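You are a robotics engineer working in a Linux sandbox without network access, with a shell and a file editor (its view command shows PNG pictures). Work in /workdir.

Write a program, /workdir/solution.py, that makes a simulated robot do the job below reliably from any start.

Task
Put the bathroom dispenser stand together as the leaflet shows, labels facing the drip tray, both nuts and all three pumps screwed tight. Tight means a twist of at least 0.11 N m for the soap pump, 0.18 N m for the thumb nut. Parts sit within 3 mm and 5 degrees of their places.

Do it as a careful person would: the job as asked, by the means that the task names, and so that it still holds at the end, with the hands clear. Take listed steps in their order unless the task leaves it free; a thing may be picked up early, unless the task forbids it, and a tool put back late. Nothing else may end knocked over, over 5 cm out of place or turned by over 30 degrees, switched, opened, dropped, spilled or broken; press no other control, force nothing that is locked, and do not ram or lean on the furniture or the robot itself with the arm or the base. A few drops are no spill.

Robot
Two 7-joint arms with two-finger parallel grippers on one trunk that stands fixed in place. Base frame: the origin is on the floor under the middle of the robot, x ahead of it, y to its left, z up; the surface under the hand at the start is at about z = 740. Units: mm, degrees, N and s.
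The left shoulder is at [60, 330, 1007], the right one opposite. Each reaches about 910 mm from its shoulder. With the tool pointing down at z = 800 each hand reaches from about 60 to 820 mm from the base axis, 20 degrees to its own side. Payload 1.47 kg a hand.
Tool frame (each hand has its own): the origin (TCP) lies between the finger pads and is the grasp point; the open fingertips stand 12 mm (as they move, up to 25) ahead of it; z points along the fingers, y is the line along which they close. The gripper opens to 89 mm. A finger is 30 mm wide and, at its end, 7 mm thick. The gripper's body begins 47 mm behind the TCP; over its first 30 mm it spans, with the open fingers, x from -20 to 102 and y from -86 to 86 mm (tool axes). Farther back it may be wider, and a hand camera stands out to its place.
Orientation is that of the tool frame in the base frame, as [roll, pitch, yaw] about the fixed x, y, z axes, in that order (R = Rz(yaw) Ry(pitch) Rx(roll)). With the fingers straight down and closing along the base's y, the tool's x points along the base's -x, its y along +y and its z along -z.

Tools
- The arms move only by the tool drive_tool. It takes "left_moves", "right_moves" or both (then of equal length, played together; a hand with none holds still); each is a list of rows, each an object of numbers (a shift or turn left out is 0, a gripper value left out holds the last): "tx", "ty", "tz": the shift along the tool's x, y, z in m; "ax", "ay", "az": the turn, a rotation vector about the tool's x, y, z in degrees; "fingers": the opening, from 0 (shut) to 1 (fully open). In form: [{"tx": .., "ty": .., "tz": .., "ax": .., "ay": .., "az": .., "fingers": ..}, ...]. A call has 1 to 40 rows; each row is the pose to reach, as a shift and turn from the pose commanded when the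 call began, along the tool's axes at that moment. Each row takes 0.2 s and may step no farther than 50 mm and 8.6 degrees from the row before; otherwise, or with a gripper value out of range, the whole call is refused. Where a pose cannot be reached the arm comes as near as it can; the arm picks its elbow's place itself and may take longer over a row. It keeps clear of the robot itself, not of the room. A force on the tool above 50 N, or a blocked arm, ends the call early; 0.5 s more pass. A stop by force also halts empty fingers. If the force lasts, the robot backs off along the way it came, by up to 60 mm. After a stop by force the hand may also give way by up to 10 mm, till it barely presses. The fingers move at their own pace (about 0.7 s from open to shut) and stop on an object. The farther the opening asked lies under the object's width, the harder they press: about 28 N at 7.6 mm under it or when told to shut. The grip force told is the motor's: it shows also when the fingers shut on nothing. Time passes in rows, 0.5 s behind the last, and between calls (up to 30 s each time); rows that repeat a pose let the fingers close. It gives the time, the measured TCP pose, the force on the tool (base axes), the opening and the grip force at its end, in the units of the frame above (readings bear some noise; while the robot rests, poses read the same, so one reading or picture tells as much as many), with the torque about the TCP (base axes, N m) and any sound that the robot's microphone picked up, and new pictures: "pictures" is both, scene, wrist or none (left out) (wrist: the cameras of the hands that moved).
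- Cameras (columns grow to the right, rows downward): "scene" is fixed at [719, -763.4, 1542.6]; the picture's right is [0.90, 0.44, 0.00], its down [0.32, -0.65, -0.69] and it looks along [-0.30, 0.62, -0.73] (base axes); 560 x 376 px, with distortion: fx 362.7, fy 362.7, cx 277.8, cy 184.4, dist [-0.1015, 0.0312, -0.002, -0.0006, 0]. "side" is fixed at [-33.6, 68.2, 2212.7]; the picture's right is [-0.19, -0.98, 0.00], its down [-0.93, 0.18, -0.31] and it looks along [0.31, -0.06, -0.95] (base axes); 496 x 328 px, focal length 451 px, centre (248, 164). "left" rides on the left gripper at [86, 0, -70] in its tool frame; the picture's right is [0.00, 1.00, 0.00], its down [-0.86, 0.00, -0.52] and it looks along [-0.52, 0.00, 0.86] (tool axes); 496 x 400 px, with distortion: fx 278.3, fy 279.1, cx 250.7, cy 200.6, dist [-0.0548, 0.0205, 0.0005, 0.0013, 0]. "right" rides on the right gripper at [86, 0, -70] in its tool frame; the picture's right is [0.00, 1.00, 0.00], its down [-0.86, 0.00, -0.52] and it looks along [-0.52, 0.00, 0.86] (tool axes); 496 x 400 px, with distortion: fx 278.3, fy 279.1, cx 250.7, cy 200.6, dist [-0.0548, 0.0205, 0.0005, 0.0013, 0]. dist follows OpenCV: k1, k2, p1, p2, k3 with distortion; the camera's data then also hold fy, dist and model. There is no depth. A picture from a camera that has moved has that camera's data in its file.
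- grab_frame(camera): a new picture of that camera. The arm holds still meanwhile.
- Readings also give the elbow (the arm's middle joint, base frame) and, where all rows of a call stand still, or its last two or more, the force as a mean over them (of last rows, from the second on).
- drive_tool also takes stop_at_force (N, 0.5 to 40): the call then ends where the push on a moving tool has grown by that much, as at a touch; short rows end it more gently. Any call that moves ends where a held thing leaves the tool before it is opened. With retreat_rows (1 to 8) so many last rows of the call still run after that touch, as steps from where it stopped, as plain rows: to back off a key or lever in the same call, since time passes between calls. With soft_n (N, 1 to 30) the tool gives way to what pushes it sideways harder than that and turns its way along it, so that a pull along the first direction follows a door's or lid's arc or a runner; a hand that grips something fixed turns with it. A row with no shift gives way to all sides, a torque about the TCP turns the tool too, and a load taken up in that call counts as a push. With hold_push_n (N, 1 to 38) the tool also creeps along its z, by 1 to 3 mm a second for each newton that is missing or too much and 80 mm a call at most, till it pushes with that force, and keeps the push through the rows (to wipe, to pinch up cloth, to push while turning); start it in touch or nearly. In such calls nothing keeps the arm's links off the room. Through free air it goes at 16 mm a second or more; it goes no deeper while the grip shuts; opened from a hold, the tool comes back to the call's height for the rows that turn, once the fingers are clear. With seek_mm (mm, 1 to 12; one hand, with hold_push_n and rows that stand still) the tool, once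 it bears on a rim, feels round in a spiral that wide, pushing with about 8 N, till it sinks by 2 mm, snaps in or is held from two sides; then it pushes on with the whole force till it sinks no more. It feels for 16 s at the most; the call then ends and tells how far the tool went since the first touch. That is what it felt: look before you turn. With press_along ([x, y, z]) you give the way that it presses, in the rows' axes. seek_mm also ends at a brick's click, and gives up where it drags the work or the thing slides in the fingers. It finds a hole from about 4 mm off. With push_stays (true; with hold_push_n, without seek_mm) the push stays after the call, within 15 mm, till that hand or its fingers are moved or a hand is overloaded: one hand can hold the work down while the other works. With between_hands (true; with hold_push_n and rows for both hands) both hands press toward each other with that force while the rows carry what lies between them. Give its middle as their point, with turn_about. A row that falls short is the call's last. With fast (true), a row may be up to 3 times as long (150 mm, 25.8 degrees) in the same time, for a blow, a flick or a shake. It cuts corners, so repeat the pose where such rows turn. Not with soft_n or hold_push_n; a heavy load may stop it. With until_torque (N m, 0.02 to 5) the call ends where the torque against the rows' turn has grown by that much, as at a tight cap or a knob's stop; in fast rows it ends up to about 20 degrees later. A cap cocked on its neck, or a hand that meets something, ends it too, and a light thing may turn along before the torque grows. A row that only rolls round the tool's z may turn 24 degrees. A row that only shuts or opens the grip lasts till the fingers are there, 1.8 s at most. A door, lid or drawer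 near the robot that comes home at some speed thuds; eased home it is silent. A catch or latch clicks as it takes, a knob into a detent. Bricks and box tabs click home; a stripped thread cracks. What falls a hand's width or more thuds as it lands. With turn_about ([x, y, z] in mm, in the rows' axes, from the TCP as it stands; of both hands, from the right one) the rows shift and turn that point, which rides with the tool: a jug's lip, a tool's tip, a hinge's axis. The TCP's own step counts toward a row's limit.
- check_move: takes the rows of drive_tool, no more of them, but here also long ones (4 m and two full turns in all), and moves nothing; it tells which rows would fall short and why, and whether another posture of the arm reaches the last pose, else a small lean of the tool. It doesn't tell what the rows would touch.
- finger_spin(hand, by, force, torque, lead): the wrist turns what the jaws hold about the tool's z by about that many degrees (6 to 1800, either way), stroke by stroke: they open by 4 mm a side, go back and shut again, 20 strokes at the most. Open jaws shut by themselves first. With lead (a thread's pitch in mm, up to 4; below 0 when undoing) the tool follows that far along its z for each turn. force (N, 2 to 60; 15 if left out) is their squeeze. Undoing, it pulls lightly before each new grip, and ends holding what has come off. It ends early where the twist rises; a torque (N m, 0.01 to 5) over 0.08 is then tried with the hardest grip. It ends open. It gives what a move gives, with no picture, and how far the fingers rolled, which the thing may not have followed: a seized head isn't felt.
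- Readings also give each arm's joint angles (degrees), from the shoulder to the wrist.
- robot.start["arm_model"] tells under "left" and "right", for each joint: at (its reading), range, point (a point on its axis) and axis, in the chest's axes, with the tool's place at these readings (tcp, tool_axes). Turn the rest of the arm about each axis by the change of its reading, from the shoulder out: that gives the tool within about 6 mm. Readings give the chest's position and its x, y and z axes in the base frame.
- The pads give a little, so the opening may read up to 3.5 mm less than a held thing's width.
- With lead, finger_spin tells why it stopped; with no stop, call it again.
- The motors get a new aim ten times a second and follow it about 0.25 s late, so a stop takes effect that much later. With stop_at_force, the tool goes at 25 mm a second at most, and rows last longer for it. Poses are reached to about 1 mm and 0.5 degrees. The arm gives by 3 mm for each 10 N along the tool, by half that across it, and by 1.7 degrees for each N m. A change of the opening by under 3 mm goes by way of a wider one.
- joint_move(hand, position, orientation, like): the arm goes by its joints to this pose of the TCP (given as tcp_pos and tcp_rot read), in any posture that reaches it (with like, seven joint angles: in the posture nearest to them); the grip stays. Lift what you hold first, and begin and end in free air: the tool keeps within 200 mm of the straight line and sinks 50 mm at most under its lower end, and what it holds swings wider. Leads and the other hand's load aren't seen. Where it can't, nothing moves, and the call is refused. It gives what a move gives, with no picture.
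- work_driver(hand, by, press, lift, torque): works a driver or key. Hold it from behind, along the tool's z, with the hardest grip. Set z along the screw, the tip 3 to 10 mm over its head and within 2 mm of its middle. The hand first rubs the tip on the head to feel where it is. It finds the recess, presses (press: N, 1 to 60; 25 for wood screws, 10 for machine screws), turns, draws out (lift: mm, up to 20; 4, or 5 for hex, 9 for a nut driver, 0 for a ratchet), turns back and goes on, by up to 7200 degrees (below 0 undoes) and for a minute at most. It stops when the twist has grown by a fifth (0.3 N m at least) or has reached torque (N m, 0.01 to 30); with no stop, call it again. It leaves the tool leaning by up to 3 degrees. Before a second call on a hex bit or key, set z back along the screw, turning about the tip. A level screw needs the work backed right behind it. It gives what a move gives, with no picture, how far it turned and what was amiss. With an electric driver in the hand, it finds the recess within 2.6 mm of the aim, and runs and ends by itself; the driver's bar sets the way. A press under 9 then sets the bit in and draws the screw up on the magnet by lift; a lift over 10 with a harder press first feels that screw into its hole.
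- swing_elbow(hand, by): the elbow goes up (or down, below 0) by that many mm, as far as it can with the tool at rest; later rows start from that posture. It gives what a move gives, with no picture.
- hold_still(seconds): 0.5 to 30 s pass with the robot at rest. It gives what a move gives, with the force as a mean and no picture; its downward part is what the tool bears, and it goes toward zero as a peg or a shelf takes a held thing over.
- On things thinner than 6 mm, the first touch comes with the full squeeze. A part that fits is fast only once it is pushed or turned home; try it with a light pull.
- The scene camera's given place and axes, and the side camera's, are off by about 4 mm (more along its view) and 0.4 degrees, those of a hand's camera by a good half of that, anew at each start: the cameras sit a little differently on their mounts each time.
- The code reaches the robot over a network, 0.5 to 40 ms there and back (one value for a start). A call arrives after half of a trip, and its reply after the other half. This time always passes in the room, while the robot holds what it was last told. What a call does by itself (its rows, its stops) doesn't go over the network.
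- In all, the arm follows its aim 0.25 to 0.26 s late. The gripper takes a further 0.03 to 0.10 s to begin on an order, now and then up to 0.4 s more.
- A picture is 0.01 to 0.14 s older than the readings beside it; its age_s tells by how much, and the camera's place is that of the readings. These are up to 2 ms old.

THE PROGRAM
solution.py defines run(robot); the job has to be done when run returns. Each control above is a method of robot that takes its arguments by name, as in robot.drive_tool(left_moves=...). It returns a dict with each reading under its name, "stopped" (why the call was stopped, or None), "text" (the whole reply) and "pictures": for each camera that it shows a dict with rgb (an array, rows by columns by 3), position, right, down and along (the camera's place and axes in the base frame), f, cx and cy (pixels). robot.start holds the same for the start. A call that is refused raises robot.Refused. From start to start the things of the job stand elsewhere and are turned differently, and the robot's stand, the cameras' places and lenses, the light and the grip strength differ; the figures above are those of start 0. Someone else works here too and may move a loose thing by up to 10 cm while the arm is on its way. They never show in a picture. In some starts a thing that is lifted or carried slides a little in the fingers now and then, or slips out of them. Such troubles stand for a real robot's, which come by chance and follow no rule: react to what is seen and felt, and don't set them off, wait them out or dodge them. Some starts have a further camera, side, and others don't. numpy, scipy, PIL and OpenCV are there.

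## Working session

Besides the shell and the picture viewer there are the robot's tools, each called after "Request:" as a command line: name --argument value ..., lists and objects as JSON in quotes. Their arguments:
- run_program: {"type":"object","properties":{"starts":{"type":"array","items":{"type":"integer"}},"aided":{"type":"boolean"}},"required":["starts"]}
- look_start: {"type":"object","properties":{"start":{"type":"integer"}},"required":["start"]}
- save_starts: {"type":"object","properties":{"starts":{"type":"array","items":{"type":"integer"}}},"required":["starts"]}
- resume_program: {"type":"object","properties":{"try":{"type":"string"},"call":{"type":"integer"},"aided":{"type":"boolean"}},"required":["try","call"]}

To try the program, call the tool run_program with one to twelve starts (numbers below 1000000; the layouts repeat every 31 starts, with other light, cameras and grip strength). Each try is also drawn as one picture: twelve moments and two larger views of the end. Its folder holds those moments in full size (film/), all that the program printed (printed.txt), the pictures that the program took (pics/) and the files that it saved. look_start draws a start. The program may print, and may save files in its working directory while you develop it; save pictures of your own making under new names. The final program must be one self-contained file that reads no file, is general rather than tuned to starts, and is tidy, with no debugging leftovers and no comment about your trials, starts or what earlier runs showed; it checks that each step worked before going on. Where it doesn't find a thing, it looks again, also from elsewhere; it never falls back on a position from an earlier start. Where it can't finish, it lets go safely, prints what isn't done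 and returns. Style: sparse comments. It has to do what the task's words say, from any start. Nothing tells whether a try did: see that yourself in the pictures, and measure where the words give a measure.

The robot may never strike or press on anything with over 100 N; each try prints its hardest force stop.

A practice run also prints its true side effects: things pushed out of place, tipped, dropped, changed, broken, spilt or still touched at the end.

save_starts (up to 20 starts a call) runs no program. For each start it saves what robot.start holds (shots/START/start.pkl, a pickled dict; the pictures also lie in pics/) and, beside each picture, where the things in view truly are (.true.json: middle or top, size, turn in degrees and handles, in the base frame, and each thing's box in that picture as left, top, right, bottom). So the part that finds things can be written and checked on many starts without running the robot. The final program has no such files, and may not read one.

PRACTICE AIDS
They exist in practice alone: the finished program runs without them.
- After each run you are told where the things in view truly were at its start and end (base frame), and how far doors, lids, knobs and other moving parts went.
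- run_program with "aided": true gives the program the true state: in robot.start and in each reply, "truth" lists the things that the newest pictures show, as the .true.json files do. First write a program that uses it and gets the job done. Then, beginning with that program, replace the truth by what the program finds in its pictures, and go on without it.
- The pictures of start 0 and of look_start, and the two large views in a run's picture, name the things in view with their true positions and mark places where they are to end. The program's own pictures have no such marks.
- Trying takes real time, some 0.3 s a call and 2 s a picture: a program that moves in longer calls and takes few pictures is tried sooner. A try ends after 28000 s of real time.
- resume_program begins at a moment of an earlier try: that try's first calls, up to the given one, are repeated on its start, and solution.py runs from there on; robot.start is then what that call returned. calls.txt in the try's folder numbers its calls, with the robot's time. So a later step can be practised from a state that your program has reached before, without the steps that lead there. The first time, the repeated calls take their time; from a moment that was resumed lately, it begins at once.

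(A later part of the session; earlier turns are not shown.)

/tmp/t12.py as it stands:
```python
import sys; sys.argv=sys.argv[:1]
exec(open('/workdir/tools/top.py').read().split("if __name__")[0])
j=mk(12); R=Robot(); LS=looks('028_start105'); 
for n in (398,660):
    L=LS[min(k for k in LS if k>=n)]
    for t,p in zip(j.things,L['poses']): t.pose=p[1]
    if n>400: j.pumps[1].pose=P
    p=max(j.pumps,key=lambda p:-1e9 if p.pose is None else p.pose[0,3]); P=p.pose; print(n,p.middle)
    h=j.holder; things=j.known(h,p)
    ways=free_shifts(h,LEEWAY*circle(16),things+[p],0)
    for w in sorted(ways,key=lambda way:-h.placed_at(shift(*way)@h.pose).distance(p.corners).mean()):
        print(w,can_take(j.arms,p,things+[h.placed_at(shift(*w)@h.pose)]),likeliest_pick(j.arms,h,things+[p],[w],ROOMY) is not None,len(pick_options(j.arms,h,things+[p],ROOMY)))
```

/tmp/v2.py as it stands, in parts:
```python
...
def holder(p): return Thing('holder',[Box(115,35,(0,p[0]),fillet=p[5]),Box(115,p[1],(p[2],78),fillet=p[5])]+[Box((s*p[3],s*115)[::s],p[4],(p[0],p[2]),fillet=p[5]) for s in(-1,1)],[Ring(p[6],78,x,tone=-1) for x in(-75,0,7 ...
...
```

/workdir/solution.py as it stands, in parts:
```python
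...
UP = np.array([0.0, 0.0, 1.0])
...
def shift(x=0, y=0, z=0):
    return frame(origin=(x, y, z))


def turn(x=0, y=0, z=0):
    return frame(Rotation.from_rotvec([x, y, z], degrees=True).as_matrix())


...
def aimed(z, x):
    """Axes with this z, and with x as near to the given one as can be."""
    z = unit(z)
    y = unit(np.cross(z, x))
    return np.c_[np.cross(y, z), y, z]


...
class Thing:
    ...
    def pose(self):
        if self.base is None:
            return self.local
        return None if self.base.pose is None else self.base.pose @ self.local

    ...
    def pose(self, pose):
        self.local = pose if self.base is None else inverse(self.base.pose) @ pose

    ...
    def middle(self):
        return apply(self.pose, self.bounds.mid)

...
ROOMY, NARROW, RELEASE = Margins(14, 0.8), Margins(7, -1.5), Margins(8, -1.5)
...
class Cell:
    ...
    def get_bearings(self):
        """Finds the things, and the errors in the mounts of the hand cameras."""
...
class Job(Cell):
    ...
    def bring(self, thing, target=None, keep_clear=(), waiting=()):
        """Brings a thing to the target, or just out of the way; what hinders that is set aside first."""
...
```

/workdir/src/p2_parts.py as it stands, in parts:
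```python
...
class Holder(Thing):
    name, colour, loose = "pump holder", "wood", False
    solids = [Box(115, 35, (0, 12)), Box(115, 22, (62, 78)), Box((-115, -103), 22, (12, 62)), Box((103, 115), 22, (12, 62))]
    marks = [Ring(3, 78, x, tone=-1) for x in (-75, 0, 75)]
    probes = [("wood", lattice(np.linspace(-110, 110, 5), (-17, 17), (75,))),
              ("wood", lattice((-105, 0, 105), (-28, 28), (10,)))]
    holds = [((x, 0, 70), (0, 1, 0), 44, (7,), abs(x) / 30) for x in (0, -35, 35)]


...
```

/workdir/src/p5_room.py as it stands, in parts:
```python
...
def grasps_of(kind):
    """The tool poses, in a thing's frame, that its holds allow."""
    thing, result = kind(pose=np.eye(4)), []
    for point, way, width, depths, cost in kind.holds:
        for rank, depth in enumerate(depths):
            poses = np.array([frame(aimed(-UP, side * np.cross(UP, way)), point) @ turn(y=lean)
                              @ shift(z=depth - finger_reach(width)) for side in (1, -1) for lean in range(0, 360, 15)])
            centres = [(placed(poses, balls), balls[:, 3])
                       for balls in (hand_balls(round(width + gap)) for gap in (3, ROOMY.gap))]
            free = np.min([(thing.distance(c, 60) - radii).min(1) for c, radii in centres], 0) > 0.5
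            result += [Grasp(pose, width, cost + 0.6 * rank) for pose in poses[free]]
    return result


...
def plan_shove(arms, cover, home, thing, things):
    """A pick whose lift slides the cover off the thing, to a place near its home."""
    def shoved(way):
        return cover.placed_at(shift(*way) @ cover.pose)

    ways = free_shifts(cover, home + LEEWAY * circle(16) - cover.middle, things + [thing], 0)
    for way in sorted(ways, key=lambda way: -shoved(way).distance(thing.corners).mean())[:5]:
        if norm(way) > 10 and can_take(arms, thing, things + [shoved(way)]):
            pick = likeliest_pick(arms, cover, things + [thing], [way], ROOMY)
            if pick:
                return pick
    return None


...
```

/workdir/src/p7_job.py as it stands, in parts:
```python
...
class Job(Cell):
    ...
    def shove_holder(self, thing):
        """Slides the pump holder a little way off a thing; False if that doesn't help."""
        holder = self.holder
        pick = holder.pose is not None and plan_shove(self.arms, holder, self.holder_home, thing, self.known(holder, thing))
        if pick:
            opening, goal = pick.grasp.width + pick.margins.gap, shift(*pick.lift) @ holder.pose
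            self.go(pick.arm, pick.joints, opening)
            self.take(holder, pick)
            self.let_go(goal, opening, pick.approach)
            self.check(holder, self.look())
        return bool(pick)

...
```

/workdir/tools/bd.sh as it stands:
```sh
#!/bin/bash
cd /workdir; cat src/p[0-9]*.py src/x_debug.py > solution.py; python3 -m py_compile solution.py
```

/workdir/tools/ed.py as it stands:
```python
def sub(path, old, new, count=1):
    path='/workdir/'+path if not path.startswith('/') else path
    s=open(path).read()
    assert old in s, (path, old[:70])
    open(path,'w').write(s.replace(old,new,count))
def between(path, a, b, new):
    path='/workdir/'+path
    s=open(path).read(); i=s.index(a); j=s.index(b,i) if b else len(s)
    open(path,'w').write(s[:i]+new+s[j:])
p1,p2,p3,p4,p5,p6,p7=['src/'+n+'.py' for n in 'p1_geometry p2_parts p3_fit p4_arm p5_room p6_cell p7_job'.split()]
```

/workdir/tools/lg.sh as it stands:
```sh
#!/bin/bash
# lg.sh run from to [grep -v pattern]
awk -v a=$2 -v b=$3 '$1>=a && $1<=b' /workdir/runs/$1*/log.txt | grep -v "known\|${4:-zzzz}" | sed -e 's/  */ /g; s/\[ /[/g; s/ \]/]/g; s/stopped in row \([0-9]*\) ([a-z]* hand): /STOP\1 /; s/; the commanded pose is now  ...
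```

```bash
cd /workdir; export OMP_NUM_THREADS=1 OPENBLAS_NUM_THREADS=1; cat > /tmp/e5.py <<'E'
exec(open('/workdir/tools/ed.py').read())
sub(p2,'''    holds = [((x, 0, 70), (0, 1, 0), 44, (7,), abs(x) / 30) for x in (0, -35, 35)]
''','''    holds = [((x, 0, 70), turn(x=tilt)[:3, 1], 46, (7,), abs(x) / 30 + abs(tilt) / 4)
             for x in (0, -35, 35) for tilt in (0, -6, 6, -12, 12)]
''')
sub(p5,'aimed(-UP, side * np.cross(UP, way))','aimed(np.multiply(way, way[2]) - UP, side * np.cross(UP, way))')
sub(p5,'[way], ROOMY)','[way + 3 * UP], ROOMY)')
sub(p7,'shift(*pick.lift) @ holder.pose','shift(*pick.lift[:2]) @ holder.pose')
E
python3 /tmp/e5.py; timeout 500 python3 /tmp/t12.py | head -5;  timeout 500 python3 tools/mock.py 12 19 28; cat > /tmp/lab.py <<'E'

def _assemble(self):
    if not self.surveyed: self.get_bearings()
    if _D['t']>420: return
    p=max([p for p in self.pumps if p.pose is not None],key=lambda p:p.pose[0,3])
    if p.middle[0]>800: self.bring(p)
    print('done',p.middle)
Job.assemble=_assemble
E
tools/bd.sh; cat /tmp/lab.py >> solution.py
```

```text
398 [ 874.9  -208.19  757.9 ]
[-38.   0.   0.] True True 58
[-26.87 -26.87   0.  ] True True 58
[-35.11  14.54   0.  ] True True 58
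[-14.54 -35.11   0.  ] False True 58
12 cpu29 t961 c449 p87 drag[-100,80]0l10x-67 drag[-60,-140]0l10x68 tray:r0 sham:l15 cond:l0 wash:l0 bar:l0 nut:l0 nut:r15* nut:r0 pump:r42>60 hold:r6x pump:r31w4*>35 pump:l27>75 pump:r29>75
19 cpu29 t1006 c461 p98 drag[-100,20]1l20x66 wash:r0* drag[-100,20]0l20x66 drag[-20,60]0l10x67 tray:r0 sham:l0 cond:l0 wash:l0 nudge:bar bar:l0 nut:r0 pump:r4*>4 nut:r0* nut:l0 pump:r12>90 pump:r12>90 pump:r57>45
28 cpu16 t871 c414 p79 tray:r0 sham:l0 cond:l0 wash:l30 bar:l0 nudge:nut nut:l15* nut:l0 nut:r0 pump:r17>90 pump:l29>90 pump:r42>60
```

```bash
cd /workdir; tools/bd.sh
```

```text
(no output)
```

Request:
run_program --starts '[74,33,39,41]' --aided true

```text
start 74: the program ran to its end; ended at 1753 s after 1200 calls; force stops 0; side effects: none; picture: runs/030_start74/film.png
truly, at the start (base frame, mm): dispenser stand middle [691.0, 92.0, 803.0], turned -31.0 degrees; shampoo bottle middle [795.0, 267.0, 798.0], turned 162.0 degrees; conditioner bottle middle [638.0, 444.0, 798.0], turned -82.0 degrees; body wash bottle middle [614.0, 300.0, 798.0], turned -136.0 degrees; lock bar middle [726.0, 430.0, 757.0], turned -92.0 degrees; drip tray middle [616.0, -201.0, 748.0], turned 71.0 degrees; soap pump middle [677.0, -321.0, 771.0], turned 65.0 degrees; soap pump middle [738.0, -347.0, 758.0], turned -155.0 degrees; soap pump middle [876.0, -208.0, 758.0], turned -23.0 degrees; thumb nut middle [463.0, 56.0, 749.0], turned -55.0 degrees; thumb nut middle [653.0, -69.0, 749.0], turned -7.0 degrees
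truly, at the end (base frame, mm): dispenser stand middle [579.0, 186.0, 803.0], turned -20.0 degrees; shampoo bottle middle [521.0, 230.0, 810.0], turned -21.0 degrees; conditioner bottle middle [587.0, 206.0, 810.0], turned -21.0 degrees; body wash bottle middle [653.0, 181.0, 810.0], turned -20.0 degrees; lock bar middle [587.0, 205.0, 851.0], turned 159.0 degrees; drip tray middle [569.0, 157.0, 760.0], turned 160.0 degrees; soap pump middle [518.0, 220.0, 845.0], turned -21.0 degrees; soap pump middle [583.0, 197.0, 845.0], turned -23.0 degrees; soap pump middle [649.0, 171.0, 845.0], turned -21.0 degrees; thumb nut middle [469.0, 250.0, 863.0], turned -44.0 degrees; thumb nut middle [705.0, 162.0, 863.0], turned 26.0 degrees
the thumb nut did not get tight
the soap pump cannot be taken
g0:84 d32:66 i70:37 i94:43 i119:29 i138:33 i158:30 f179:181 f309:426 r636:20 f648:249 f858:27 r870:88 f909:130 f995:134 f1089:154 t1753 cpu152

start 33: the program ran to its end; ended at 1211 s after 775 calls; force stops 0; side effects: none; picture: runs/030_start33/film.png
truly, at the start (base frame, mm): dispenser stand middle [609.0, -46.0, 803.0], turned -93.0 degrees; shampoo bottle middle [398.0, 188.0, 798.0], turned 101.0 degrees; conditioner bottle middle [668.0, 229.0, 798.0], turned -105.0 degrees; body wash bottle middle [352.0, 274.0, 798.0], turned -5.0 degrees; lock bar middle [519.0, 255.0, 757.0], turned -70.0 degrees; drip tray middle [426.0, -419.0, 748.0], turned 13.0 degrees; soap pump middle [595.0, -267.0, 759.0], turned -120.0 degrees; soap pump middle [288.0, -275.0, 758.0], turned 69.0 degrees; soap pump middle [560.0, -423.0, 762.0], turned -53.0 degrees; thumb nut middle [388.0, -91.0, 749.0], turned 1.0 degrees; thumb nut middle [736.0, -118.0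, 749.0], turned -138.0 degrees; bar rest middle [519.0, 255.0, 747.0], turned -70.0 degrees; pump holder middle [603.0, -401.0, 779.0], turned -100.0 degrees
truly, at the end (base frame, mm): dispenser stand middle [609.0, -46.0, 803.0], turned -93.0 degrees; shampoo bottle middle [634.0, 23.0, 810.0], turned -93.0 degrees; conditioner bottle middle [631.0, -47.0, 810.0], turned -92.0 degrees; body wash bottle middle [627.0, -117.0, 810.0], turned -93.0 degrees; lock bar middle [630.0, -47.0, 851.0], turned -93.0 degrees; drip tray middle [578.0, -44.0, 760.0], turned 87.0 degrees; soap pump middle [624.0, 24.0, 845.0], turned -95.0 degrees; soap pump middle [617.0, -116.0, 845.0], turned -93.0 degrees; soap pump middle [621.0, -45.0, 845.0], turned -97.0 degrees; thumb nut middle [625.0, -173.0, 863.0], turned -85.0 degrees; thumb nut middle [636.0, 79.0, 863.0], turned -110.0 degrees
g0:86 i34:32 i51:45 i79:30 i99:41 i121:36 f146:241 f306:151 f405:136 f491:222 f640:177 t1210 cpu115

start 39: the program ran to its end; ended at 1947 s after 1385 calls; force stops 0; side effects: none; picture: runs/030_start39/film.png
truly, at the start (base frame, mm): dispenser stand middle [711.0, -14.0, 803.0], turned 158.0 degrees; shampoo bottle middle [499.0, -20.0, 798.0], turned -172.0 degrees; conditioner bottle middle [453.0, 270.0, 798.0], turned -130.0 degrees; body wash bottle middle [427.0, 170.0, 798.0], turned 58.0 degrees; lock bar middle [631.0, 347.0, 757.0], turned -85.0 degrees; drip tray middle [458.0, -296.0, 748.0], turned -171.0 degrees; soap pump middle [425.0, -267.0, 765.0], turned -117.0 degrees; soap pump middle [760.0, -230.0, 758.0], turned -44.0 degrees; soap pump middle [639.0, -382.0, 787.0], turned 168.0 degrees; thumb nut middle [623.0, 165.0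, 749.0], turned 158.0 degrees; thumb nut middle [412.0, -21.0, 749.0], turned 165.0 degrees; bar rest middle [631.0, 347.0, 747.0], turned -85.0 degrees; pump holder middle [639.0, -253.0, 779.0], turned -98.0 degrees
truly, at the end (base frame, mm): dispenser stand middle [591.0, 1.0, 803.0], turned 146.0 degrees; shampoo bottle middle [636.0, -56.0, 810.0], turned 146.0 degrees; conditioner bottle middle [578.0, -16.0, 810.0], turned 146.0 degrees; body wash bottle middle [519.0, 23.0, 810.0], turned 146.0 degrees; lock bar middle [579.0, -17.0, 851.0], turned 146.0 degrees; drip tray middle [608.0, 27.0, 760.0], turned 146.0 degrees; soap pump middle [584.0, -7.0, 845.0], turned 147.0 degrees; soap pump middle [642.0, -47.0, 845.0], turned 144.0 degrees; soap pump middle [525.0, 31.0, 845.0], turned 146.0 degrees; thumb nut middle [683.0, -87.0, 863.0], turned -1.0 degrees; thumb nut middle [474.0, 54.0, 863.0], turned 123.0 degrees
the thumb nut did not get tight
the thumb nut did not get tight
g0:84 d31:62 i64:32 i85:34 i106:34 i128:36 i153:35 f179:417 r504:34 f522:64 f558:396 r871:20 f883:233 f1082:136 f1170:137 f1256:166 t1947 cpu143

start 41: the program ran to its end; ended at 1677 s after 905 calls; force stops 0; side effects: pump holder tipped; picture: runs/030_start41/film.png
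truly, at the start (base frame, mm): dispenser stand middle [656.0, -60.0, 803.0], turned -179.0 degrees; shampoo bottle middle [503.0, 246.0, 798.0], turned 173.0 degrees; conditioner bottle middle [432.0, 99.0, 798.0], turned 164.0 degrees; body wash bottle middle [646.0, 49.0, 798.0], turned 130.0 degrees; lock bar middle [606.0, 306.0, 757.0], turned -89.0 degrees; drip tray middle [401.0, -498.0, 748.0], turned -142.0 degrees; soap pump middle [340.0, -325.0, 752.0], turned -8.0 degrees; soap pump middle [627.0, -635.0, 752.0], turned 121.0 degrees; soap pump middle [534.0, -407.0, 770.0], turned 110.0 degrees; thumb nut middle [451.0, -179.0, 749.0], turned 65.0 degrees; thumb nut middle [378.0, -273.0, 749.0], turned -90.0 degrees; pump holder middle [563.0, -363.0, 779.0], turned -89.0 degrees
truly, at the end (base frame, mm): dispenser stand middle [564.0, -99.0, 803.0], turned 173.0 degrees; shampoo bottle middle [631.0, -129.0, 810.0], turned 173.0 degrees; conditioner bottle middle [561.0, -121.0, 810.0], turned 173.0 degrees; body wash bottle middle [492.0, -112.0, 810.0], turned 173.0 degrees; lock bar middle [562.0, -121.0, 851.0], turned 173.0 degrees; drip tray middle [568.0, -69.0, 760.0], turned 173.0 degrees; soap pump middle [633.0, -119.0, 845.0], turned 170.0 degrees; soap pump middle [562.0, -111.0, 845.0], turned 173.0 degrees; soap pump middle [493.0, -102.0, 845.0], turned 174.0 degrees; thumb nut middle [686.0, -136.0, 863.0], turned 68.0 degrees; thumb nut middle [436.0, -105.0, 863.0], turned -90.0 degrees
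the soap pump does not stay where it is seen
the soap pump cannot be taken
the soap pump did not stay on its thread
g0:99 d39:39 i57:29 i76:32 i98:56 i128:36 i148:30 f170:153 f267:135 f347:353 r498:18 r504:93 f546:130 f632:114 f711:203 r806:20 f818:124 t1677 cpu334
```

```bash
cd /workdir; W=200 tools/lg.sh 030_start39 179 260 "look\|evidence\|spot\| fit \|best_fit" | head -90
```

```text
 179 316.3 settle_upright 0.57 lock bar [579.3 -17 851.2] yaw-34.3 | true [579.0, -17.0, 851.0] 146.0 0 err[0.3 0 0.2]
 179 316.3 in_seat True 
 179 316.3 = make_sure lock bar [579.3 -17 851.2] yaw-34.3 | true [579.0, -17.0, 851.0] 146.0 0 err[0.3 0 0.2] 
 179 316.3 = install lock bar [579.3 -17 851] yaw-34.3 | true [579.0, -17.0, 851.0] 146.0 0 err[0.3 0 0] 
 179 316.3 fasten
 179 316.3 bring thumb nut [622.6 166.1 748.7] yaw-0.0 | true [623.0, 165.0, 749.0] 158.0 0 err[-0.4 1.1 -0.3]
 179 316.3 = plan_step thumb nut [622.6 166.1 748.7] yaw-0.0 | true [623.0, 165.0, 749.0] 158.0 0 err[-0.4 1.1 -0.3] 
 180 320.3 > l d6 [171.9 -53.3 50.5 0 30.9 0] @[621.7 164.8 843] q[9 30 8 97 -5 53 80] F[0.4 0.2 -0.4] T[0.03, 0.0, -0.01] w40.2
 181 320.3 support 0.62 
 181 320.3 = confirm True thumb nut [622.9 165.5 748.7] yaw0.0 | true [623.0, 165.0, 749.0] 158.0 0 err[-0.1 0.5 -0.3] 
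 181 320.3 take thumb nut [622.9 165.5 748.7] yaw0.0 | true [623.0, 165.0, 749.0] 158.0 0 err[-0.1 0.5 -0.3] pick(left w26.3 at[0 0 29.3] z[0 0 -1] lift[0 0 45])
 182 323.8 > l d3 [-0.5 0.5 70 0 0 0] {f6} @[621.7 165.6 773] q[10 37 7 99 -6 45 80] F[-0.4 1.1 -0.6] T[-0.01, 0.03, 0.0] w40.2
 183 324.6 > l d1 [0.5 1.1 3.7 0 0 0] {f6} @[623.2 165.1 769.4] q[10 37 7 99 -6 44 80] F[-0.1 -0.1 -0.7] T[0.02, -0.02, 0.01] w40.2
 184 325.5 > l d1 [0 0 0 0 0 0] @[623.1 165.1 768.9] q[10 37 7 99 -6 44 80] F[-0.4 -0.5 0.2] T[0.02, 0.0, 0.03] w26.6
 185 327.8 > l d2 [0 0 -45 0 0 0] {f14} @[622.5 165.4 815.6] q[10 33 8 98 -5 50 80] F[0.2 -0.7 0.6] T[0.03, -0.03, 0.01] w26.6
 185 327.8 = take thumb nut [622.3 165.8 795.4] yaw0.0 tilt0.1 | true [623.0, 165.0, 749.0] 158.0 0 err[-0.7 0.8 46.4] 
 185 327.8 put thumb nut [622.3 165.8 795.4] yaw0.0 tilt0.1 | true [623.0, 165.0, 749.0] 158.0 0 err[-0.7 0.8 46.4] grasp([0 0 29.3] z[0.0, 0.0, -1.0]) place([398 103.1 740] base=None)
 186 331.2 > l d14 [-166.9 -164.7 1.3 0 0 60] @[397.7 103.9 815.3] q[14 4 19 141 -2 36 35] F[1 0.4 -0.2] T[-0.01, 0.0, 0.01] w26.6
 187 331.2 = in_hand True thumb nut [398.7 103.9 796.1] yaw-60.1 tilt2.9 | true [398.0, 104.0, 795.0] 97.0 0 err[0.7 -0.1 1.1] [1.6 0 -1.4] 
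 188 332.0 > l d1 [-0.1 0 3.4 0 -3.2 0] @[398.2 103.8 811.5] q[14 6 19 139 0 38 33] F[-0.3 -0.2 -0.1] T[-0.01, 0.0, -0.02] w26.6
 188 332.0 lower 4 False
 189 335.1 > l d13 [2.9 0 50.5 0 0 0] {f6} @[397.5 103.3 769] q[15 12 18 140 -4 31 35] F[0.2 0 0.9] T[0.0, -0.02, 0.01] w26.6 STOP13  changed by as much as was asked; the commanded pose now lies on th
 189 335.1 = lower True 
 190 336.1 > l d1 [0 0 0 0 0 0] @[397.2 103.4 768.8] q[15 12 18 140 -4 32 36] F[0 0.5 -0.1] T[0.01, -0.02, 0.02] w35.1
 191 337.3 > l d3 [-3.5 0.1 -59.9 0 0 0] @[395.3 101.8 830.6] q[14 3 19 138 1 42 32] F[-0.4 0.3 0.1] T[-0.02, 0.0, -0.03] w35.1
 191 337.3 = put thumb nut [398 103.1 748.7] yaw-60.0 | true [398.0, 104.0, 795.0] 97.0 0 err[0 -0.9 -46.3] 
 192 337.3 support 0.53 
 192 337.3 = confirm True thumb nut [396.8 103 748.7] yaw-60.0 | true [396.0, 103.0, 749.0] 98.0 0 err[0.8 0 -0.3] 
 192 337.3 = plan_step thumb nut [396.8 103 748.7] yaw-60.0 | true [396.0, 103.0, 749.0] 98.0 0 err[0.8 0 -0.3] 
 193 341.6 > l d16 [-116.6 -456 -315.6 -1.1 3.2 -40.1] @[300.1 557.9 1152.6] q[-20 -28 -16 111 -8 95 5] F[0.4 -0.5 -0.3] T[0.01, -0.02, 0.01] w0.0
 194 346.3 > r d21 [-351.9 -570.2 305.7 0 0 -100] @[396.7 102.3 842.3] q[19 28 37 108 -21 51 6] F[-0.6 0.8 0.2] T[0.0, -0.06, 0.04] w39.9
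 195 346.3 support 0.63 
 195 346.3 = confirm True thumb nut [396.5 102.9 748.7] yaw-60.0 | true [396.0, 103.0, 749.0] 98.0 0 err[0.5 -0.1 -0.3] 
 195 346.3 take thumb nut [396.5 102.9 748.7] yaw-60.0 | true [396.0, 103.0, 749.0] 98.0 0 err[0.5 -0.1 -0.3] pick(right w26.3 at[0 0 29.3] z[0 0 -1] lift[0 0 45])
 196 349.8 > r d3 [-0.2 -0.3 70 0 0 0] {f6} @[397.2 103.1 772.7] q[23 35 32 109 -26 43 10] F[0 0.8 -1.4] T[-0.01, 0.03, 0.02] w39.9
 197 350.6 > r d1 [-0.5 -0.5 3.4 0 0 0] {f6} @[396.5 102.5 768.5] q[23 36 32 109 -27 42 10] F[-0.5 -0.3 0.1] T[-0.03, 0.02, -0.01] w39.9
 198 351.5 > r d1 [0 0 0 0 0 0] @[396.5 102.4 768.4] q[23 36 32 109 -27 42 10] F[-0.3 -0.6 0.1] T[-0.03, 0.02, 0.01] w26.9
 199 353.8 > r d2 [0 0 -45 0 0 0] {f14} @[396.8 101.4 814.1] q[21 30 34 109 -23 48 7] F[-0.4 0.3 -0.3] T[0.01, -0.06, -0.02] w26.9
 199 353.8 = take thumb nut [396.8 101.9 794.4] yaw-60.0 tilt0.1 | true [396.0, 103.0, 749.0] 98.0 0 err[0.8 -1.1 45.4] 
 199 353.8 put thumb nut [396.8 101.9 794.4] yaw-60.0 tilt0.1 | true [396.0, 103.0, 749.0] 98.0 0 err[0.8 -1.1 45.4] grasp([0 0 29.3] z[0.0, 0.0, -1.0]) place([683.1 -87.4 863.5] base=stand)
 200 357.2 > r d13 [-21.1 343.8 -121.1 0 0 64] @[682.7 -89.1 933.6] q[11 45 19 60 -14 78 31] F[-0.2 -0.1 -0.4] T[0.02, 0.0, 0.01] w26.9
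 201 357.2 = in_hand True thumb nut [684.7 -89.3 915.2] yaw-123.9 tilt3.4 | true [683.0, -89.0, 914.0] 34.0 1 err[1.7 -0.3 1.2] [2.4 0 -2.3] 
 201 357.2 = check_stand 
 202 358.1 > r d1 [-0.9 0 3.4 0 -3.2 0] @[681.8 -88.4 932.1] q[11 49 19 52 -13 83 30] F[0 -0.6 0.2] T[-0.01, 0.01, -0.01] w26.9
 202 358.1 lower 2.50 False
 203 360.1 > r d2 [2.1 0 36.9 0 0 0] {f6} @[682.1 -89.2 896.2] q[11 49 19 58 -13 78 30] F[-0.8 0.4 -0.1] T[0.0, 0.01, 0.03] w26.9
 204 360.9 > r d1 [0 -1.4 -0.4 0 0 0] {f6} @[682.6 -87.9 896] q[11 49 19 57 -13 78 31] F[0.4 -0.5 -0.5] T[0.03, 0.0, 0.02] w26.9
 205 361.6 > r d1 [-0.3 -0.3 -0.4 0 0 0] {f6} @[682.2 -86.8 897.2] q[11 49 19 57 -13 78 31] F[-0.7 0.5 0.3] T[0.02, 0.01, -0.01] w26.9
 206 362.3 > r d1 [0.5 1.8 2.8 0 0 0] {f6} @[682.8 -89 894.6] q[11 49 19 58 -13 77 30] F[0.6 0.2 -0.9] T[-0.01, -0.04, 0.01] w26.9
 207 363.1 > r d1 [-0.5 -1.2 0 0 0 0] {f6} @[682.5 -87.2 894] q[11 50 19 57 -13 78 31] F[0.6 1.1 0.2] T[-0.02, -0.02, -0.01] w26.9
 208 364.2 > r d3 [0.6 0 10.3 0 0 0] {f6} @[683.5 -87.2 890.1] q[11 50 18 58 -13 77 31] F[0.3 0.7 0.1] T[0.07, -0.04, -0.01] w26.4 STOP3  changed by as much as was asked; the commanded pose now lies o
 208 364.2 = lower True 
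 209 365.2 > r d1 [0 0 0 0 0 0] @[682.7 -87.7 890.2] q[11 49 18 58 -13 77 31] F[0.4 -0.2 0.1] T[-0.02, 0.04, 0.02] w34.8
 210 366.5 > r d3 [-3.1 -0.3 -59.9 0 0 0] @[684.1 -86.3 951.3] q[13 50 18 46 -12 88 30] F[0 0.3 0.4] T[-0.04, 0.0, -0.03] w34.8
 210 366.5 = put thumb nut [683.1 -87.4 872.2] yaw-124.0 | true [683.0, -89.0, 914.0] 34.0 1 err[0.1 1.6 -41.8] 
 210 366.5 = bring thumb nut [683.1 -87.4 872.2] yaw-124.0 | true [683.0, -89.0, 914.0] 34.0 1 err[0.1 1.6 -41.8] cpu3
 210 366.5 make_sure thumb nut [683.1 -87.4 872.2] yaw-124.0 | true [683.0, -89.0, 914.0] 34.0 1 err[0.1 1.6 -41.8] did not stay on its thread
 212 369.7 > r d13 [1.2 58.8 -47.4 25 -22.2 83] @[682.3 -145.3 996.6] q[-3 32 14 74 24 71 91] F[-0.1 -0.2 0] T[0.02, 0.04, 0.0] w0.0
 213 369.7 settle_upright 0.59 thumb nut [683.4 -87.5 871] yaw-124.0 | true [683.0, -87.0, 871.0] 35.0 0 err[0.4 -0.5 0]
 213 369.7 in_seat True 
 213 369.7 = make_sure thumb nut [683.4 -87.5 871] yaw-124.0 | true [683.0, -87.0, 871.0] 35.0 0 err[0.4 -0.5 0] 
 213 369.7 screw thumb nut [683.4 -87.5 871] yaw-124.0 | true [683.0, -87.0, 871.0] 35.0 0 err[0.4 -0.5 0]
 214 377.4 > r d34 [-19.7 -0.3 81.8 27.9 21.9 100.9] @[682.5 -87.2 937.4] q[-1 51 45 57 -34 83 -131] F[0.1 -0.5 0] T[0.01, 0.04, 0.06] w38.3
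 215 379.7 > r d2 [0 0.1 46 0 0 0] {f6} @[682.9 -87.9 889.9] q[-3 53 44 63 -35 77 -129] F[0.3 0.1 1.1] T[0.04, 0.0, 0.01] w38.3
 216 380.6 > r d1 [-0.3 0.5 2.9 0 0 0] {f6} @[683.4 -86.9 887.5] q[-3 53 44 63 -35 76 -129] F[-0.3 0 0] T[0.0, -0.01, -0.02] w38.3
 217 381.7 > r d1 [0 0 0 0 0 0] @[683.3 -87.1 887.6] q[-3 53 44 63 -35 76 -129] F[-0.7 -1.9 -0.4] T[-0.02, 0.01, 0.03] w26.4
 218 385.2 > r d13 [0 0 0 0 0 290] {'hp': 4, 'ut': 0.13} @[683.1 -86.8 886.6] q[26 46 -8 64 6 71 142] F[-0.6 -1.5 4] T[-0.04, 0.05, 0.01] w26.4
 219 386.2 > r d1 [0 0 0 0 0 0] @[683 -86.7 884.7] q[26 46 -8 65 6 70 142] F[0.5 0.5 0.5] T[-0.03, -0.01, 0.0] w38.3
 220 386.9 > r d1 [0.4 -0.7 -2.3 0 -0.1 0.5] @[684.4 -87.4 886.5] q[26 46 -8 64 6 71 142] F[-0.1 0.5 0.1] T[-0.03, 0.01, -0.02] w38.3
 221 390.0 > r d13 [0 0 0 0 0 -290.2] {'ut': 0.3} @[683.7 -88.5 886.6] q[-2 51 41 64 -32 75 -130] F[0.1 0.3 0] T[0.0, 0.0, 0.02] w38.3
 222 390.8 > r d1 [0.4 0.6 -0.3 0 0 0] {f6} @[683.7 -88.4 886.6] q[-2 51 41 64 -32 75 -130] F[0.2 0.3 0.2] T[-0.01, 0.03, 0.04] w38.3
 223 391.5 > r d1 [0.4 0.6 -0.3 0 0 0] {f6} @[683.2 -87.1 887.6] q[-2 51 41 64 -32 75 -130] F[0.3 -0.8 0.7] T[0.01, 0.01, 0.01] w38.3
 224 392.6 > r d1 [0 0 0 0 0 0] @[683.3 -87 887.7] q[-1 51 41 64 -32 75 -130] F[1 0.9 -0.6] T[0.02, 0.05, -0.01] w26.9
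 225 396.1 > r d13 [0 0 0 0 0 290] {'hp': 4, 'ut': 0.13} @[682.9 -86.6 886.5] q[28 45 -11 65 8 70 142] F[-1.8 -0.3 4] T[0.08, 0.08, 0.0] w26.9
 226 397.1 > r d1 [0 0 0 0 0 0] @[683.3 -87.2 883.9] q[28 45 -11 66 8 70 141] F[1 -0.3 0] T[-0.01, 0.0, 0.03] w37.5
 227 397.8 > r d1 [0.2 -0.2 -3.1 -0.1 0.2 0.4] @[683.1 -87.5 887.1] q[28 46 -11 64 9 71 142] F[-0.4 -0.2 0.6] T[0.0, 0.0, -0.01] w37.5
 228 401.1 > r d13 [0 0 0 0 0 -290.5] {'ut': 0.3} @[683.6 -87.6 887.2] q[1 50 36 63 -28 75 -132] F[1.3 0.9 -0.1] T[-0.01, -0.02, -0.01] w37.5
 229 402.0 > r d1 [0 0 0 0 0 0] @[683.3 -87.1 887.2] q[1 50 36 63 -28 75 -132] F[0.2 0.4 0.5] T[0.03, -0.02, 0.01] w26.4
 230 405.5 > r d13 [0 0 0 0 0 290] {'hp': 4, 'ut': 0.13} @[682.9 -86.8 885.7] q[30 46 -15 64 12 71 140] F[-2.8 1.7 3.2] T[-0.07, 0.01, 0.03] w26.6
 231 406.5 > r d1 [0 0 0 0 0 0] @[683.1 -87.1 883.6] q[30 46 -15 65 12 70 140] F[0.2 0.1 -0.6] T[-0.02, 0.01, 0.0] w37.5
 232 407.2 > r d1 [0.2 -0.4 -3.4 0.1 0 0] @[683.7 -88.1 887.9] q[30 46 -15 64 11 71 140] F[-0.1 -0.8 -0.8] T[-0.01, 0.02, 0.01] w37.5
 233 410.3 > r d13 [0 0 0 0 0 -290.2] {'ut': 0.3} @[684.1 -87.8 886.1] q[2 50 34 64 -26 73 -133] F[-0.1 0.1 -0.5] T[0.02, 0.03, -0.01] w37.5
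 234 411.2 > r d1 [0 0 0 0 0 0] @[684.3 -87.4 885.4] q[3 50 33 63 -26 74 -134] F[-0.7 -0.1 0.9] T[0.02, 0.01, 0.01] w26.3
 235 414.8 > r d13 [0 0 0 0 0 290] {'hp': 4, 'ut': 0.13} @[683.5 -86.1 884.1] q[32 47 -17 64 13 71 139] F[-3.3 1 3.2] T[0.19, 0.18, -0.01] w26.3
 236 416.1 > r d1 [0 0 0 0 0 0] @[683.5 -86.2 884.1] q[32 46 -17 64 13 71 139] F[0.1 0.2 -0.9] T[0.03, -0.02, -0.02] w38.4
 237 416.9 > r d1 [1.1 -0.6 -2.9 0.1 0.1 -0.2] @[683.4 -89.7 884] q[32 46 -18 65 13 70 138] F[-0.5 -0.2 0.1] T[-0.02, -0.01, 0.0] w38.4
 238 420.0 > r d13 [0 0 0 0 0 -289.9] {'ut': 0.3} @[684.1 -88.7 883.8] q[3 49 32 64 -25 73 -134] F[-0.6 0.2 0.3] T[-0.01, -0.02, 0.0] w38.4
 239 420.7 > r d1 [1 1 -3.2 0 0 0] {f6} @[683.5 -87.5 887.4] q[3 49 32 64 -25 73 -134] F[-0.2 0.3 0.2] T[0.03, 0.0, 0.03] w38.4
 240 421.7 > r d1 [0 0 0 0 0 0] @[683.5 -87.1 887.4] q[3 49 32 64 -25 73 -134] F[0.1 1 0.6] T[-0.01, 0.02, 0.01] w26.8
 241 425.2 > r d13 [0 0 0 0 0 290] {'hp': 4, 'ut': 0.13} @[683.4 -86.5 886.3] q[32 47 -18 64 14 72 138] F[-2.8 0.3 4] T[0.04, 0.14, 0.04] w26.8
```

View /workdir/runs/030_start41/film.png

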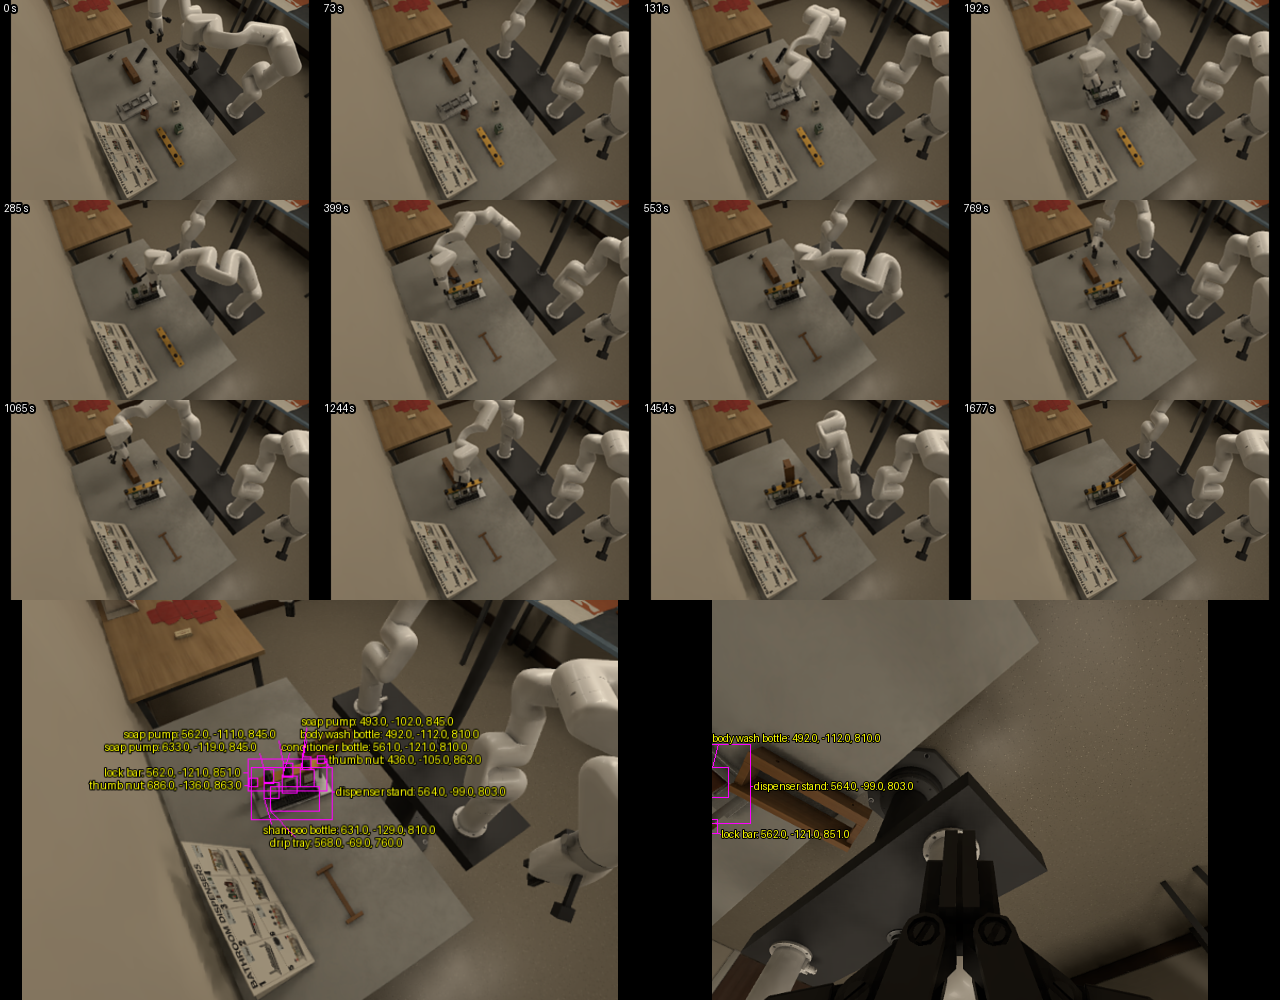

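```bash
cd /workdir; wc -l src/*.py; ls runs | tail -8; cat tools/lg.sh
```

```text
   346 src/p1_geometry.py
   144 src/p2_parts.py
   415 src/p3_fit.py
   220 src/p4_arm.py
   415 src/p5_room.py
   249 src/p6_cell.py
   480 src/p7_job.py
    77 src/x_base.py
    84 src/x_debug.py
    72 src/x_lab.py
    41 src/x_stress.py
  2543 total
028_start121
028_start94
029_start12
029_start43
030_start33
030_start39
030_start41
030_start74
#!/bin/bash
# lg.sh run from to [grep -v pattern]
awk -v a=$2 -v b=$3 '$1>=a && $1<=b' /workdir/runs/$1*/log.txt | grep -v "known\|${4:-zzzz}" | sed -e 's/  */ /g; s/\[ /[/g; s/ \]/]/g; s/stopped in row \([0-9]*\) ([a-z]* hand): /STOP\1 /; s/; the commanded pose is now the measured one//; s/{.stop_at_force.: /{f/; s/drive/d/; s/ tilt0.0//; s/press_along[^]]*]//; s/-0\.\([] ]\)/0\1/g; s/\([0-9]\)\.\([] ]\)/\1\2/g; s/hold_push_n/hp/; s/until_torque/ut/; s/the force on the tool//' | cut -c1-${W:-210}
```

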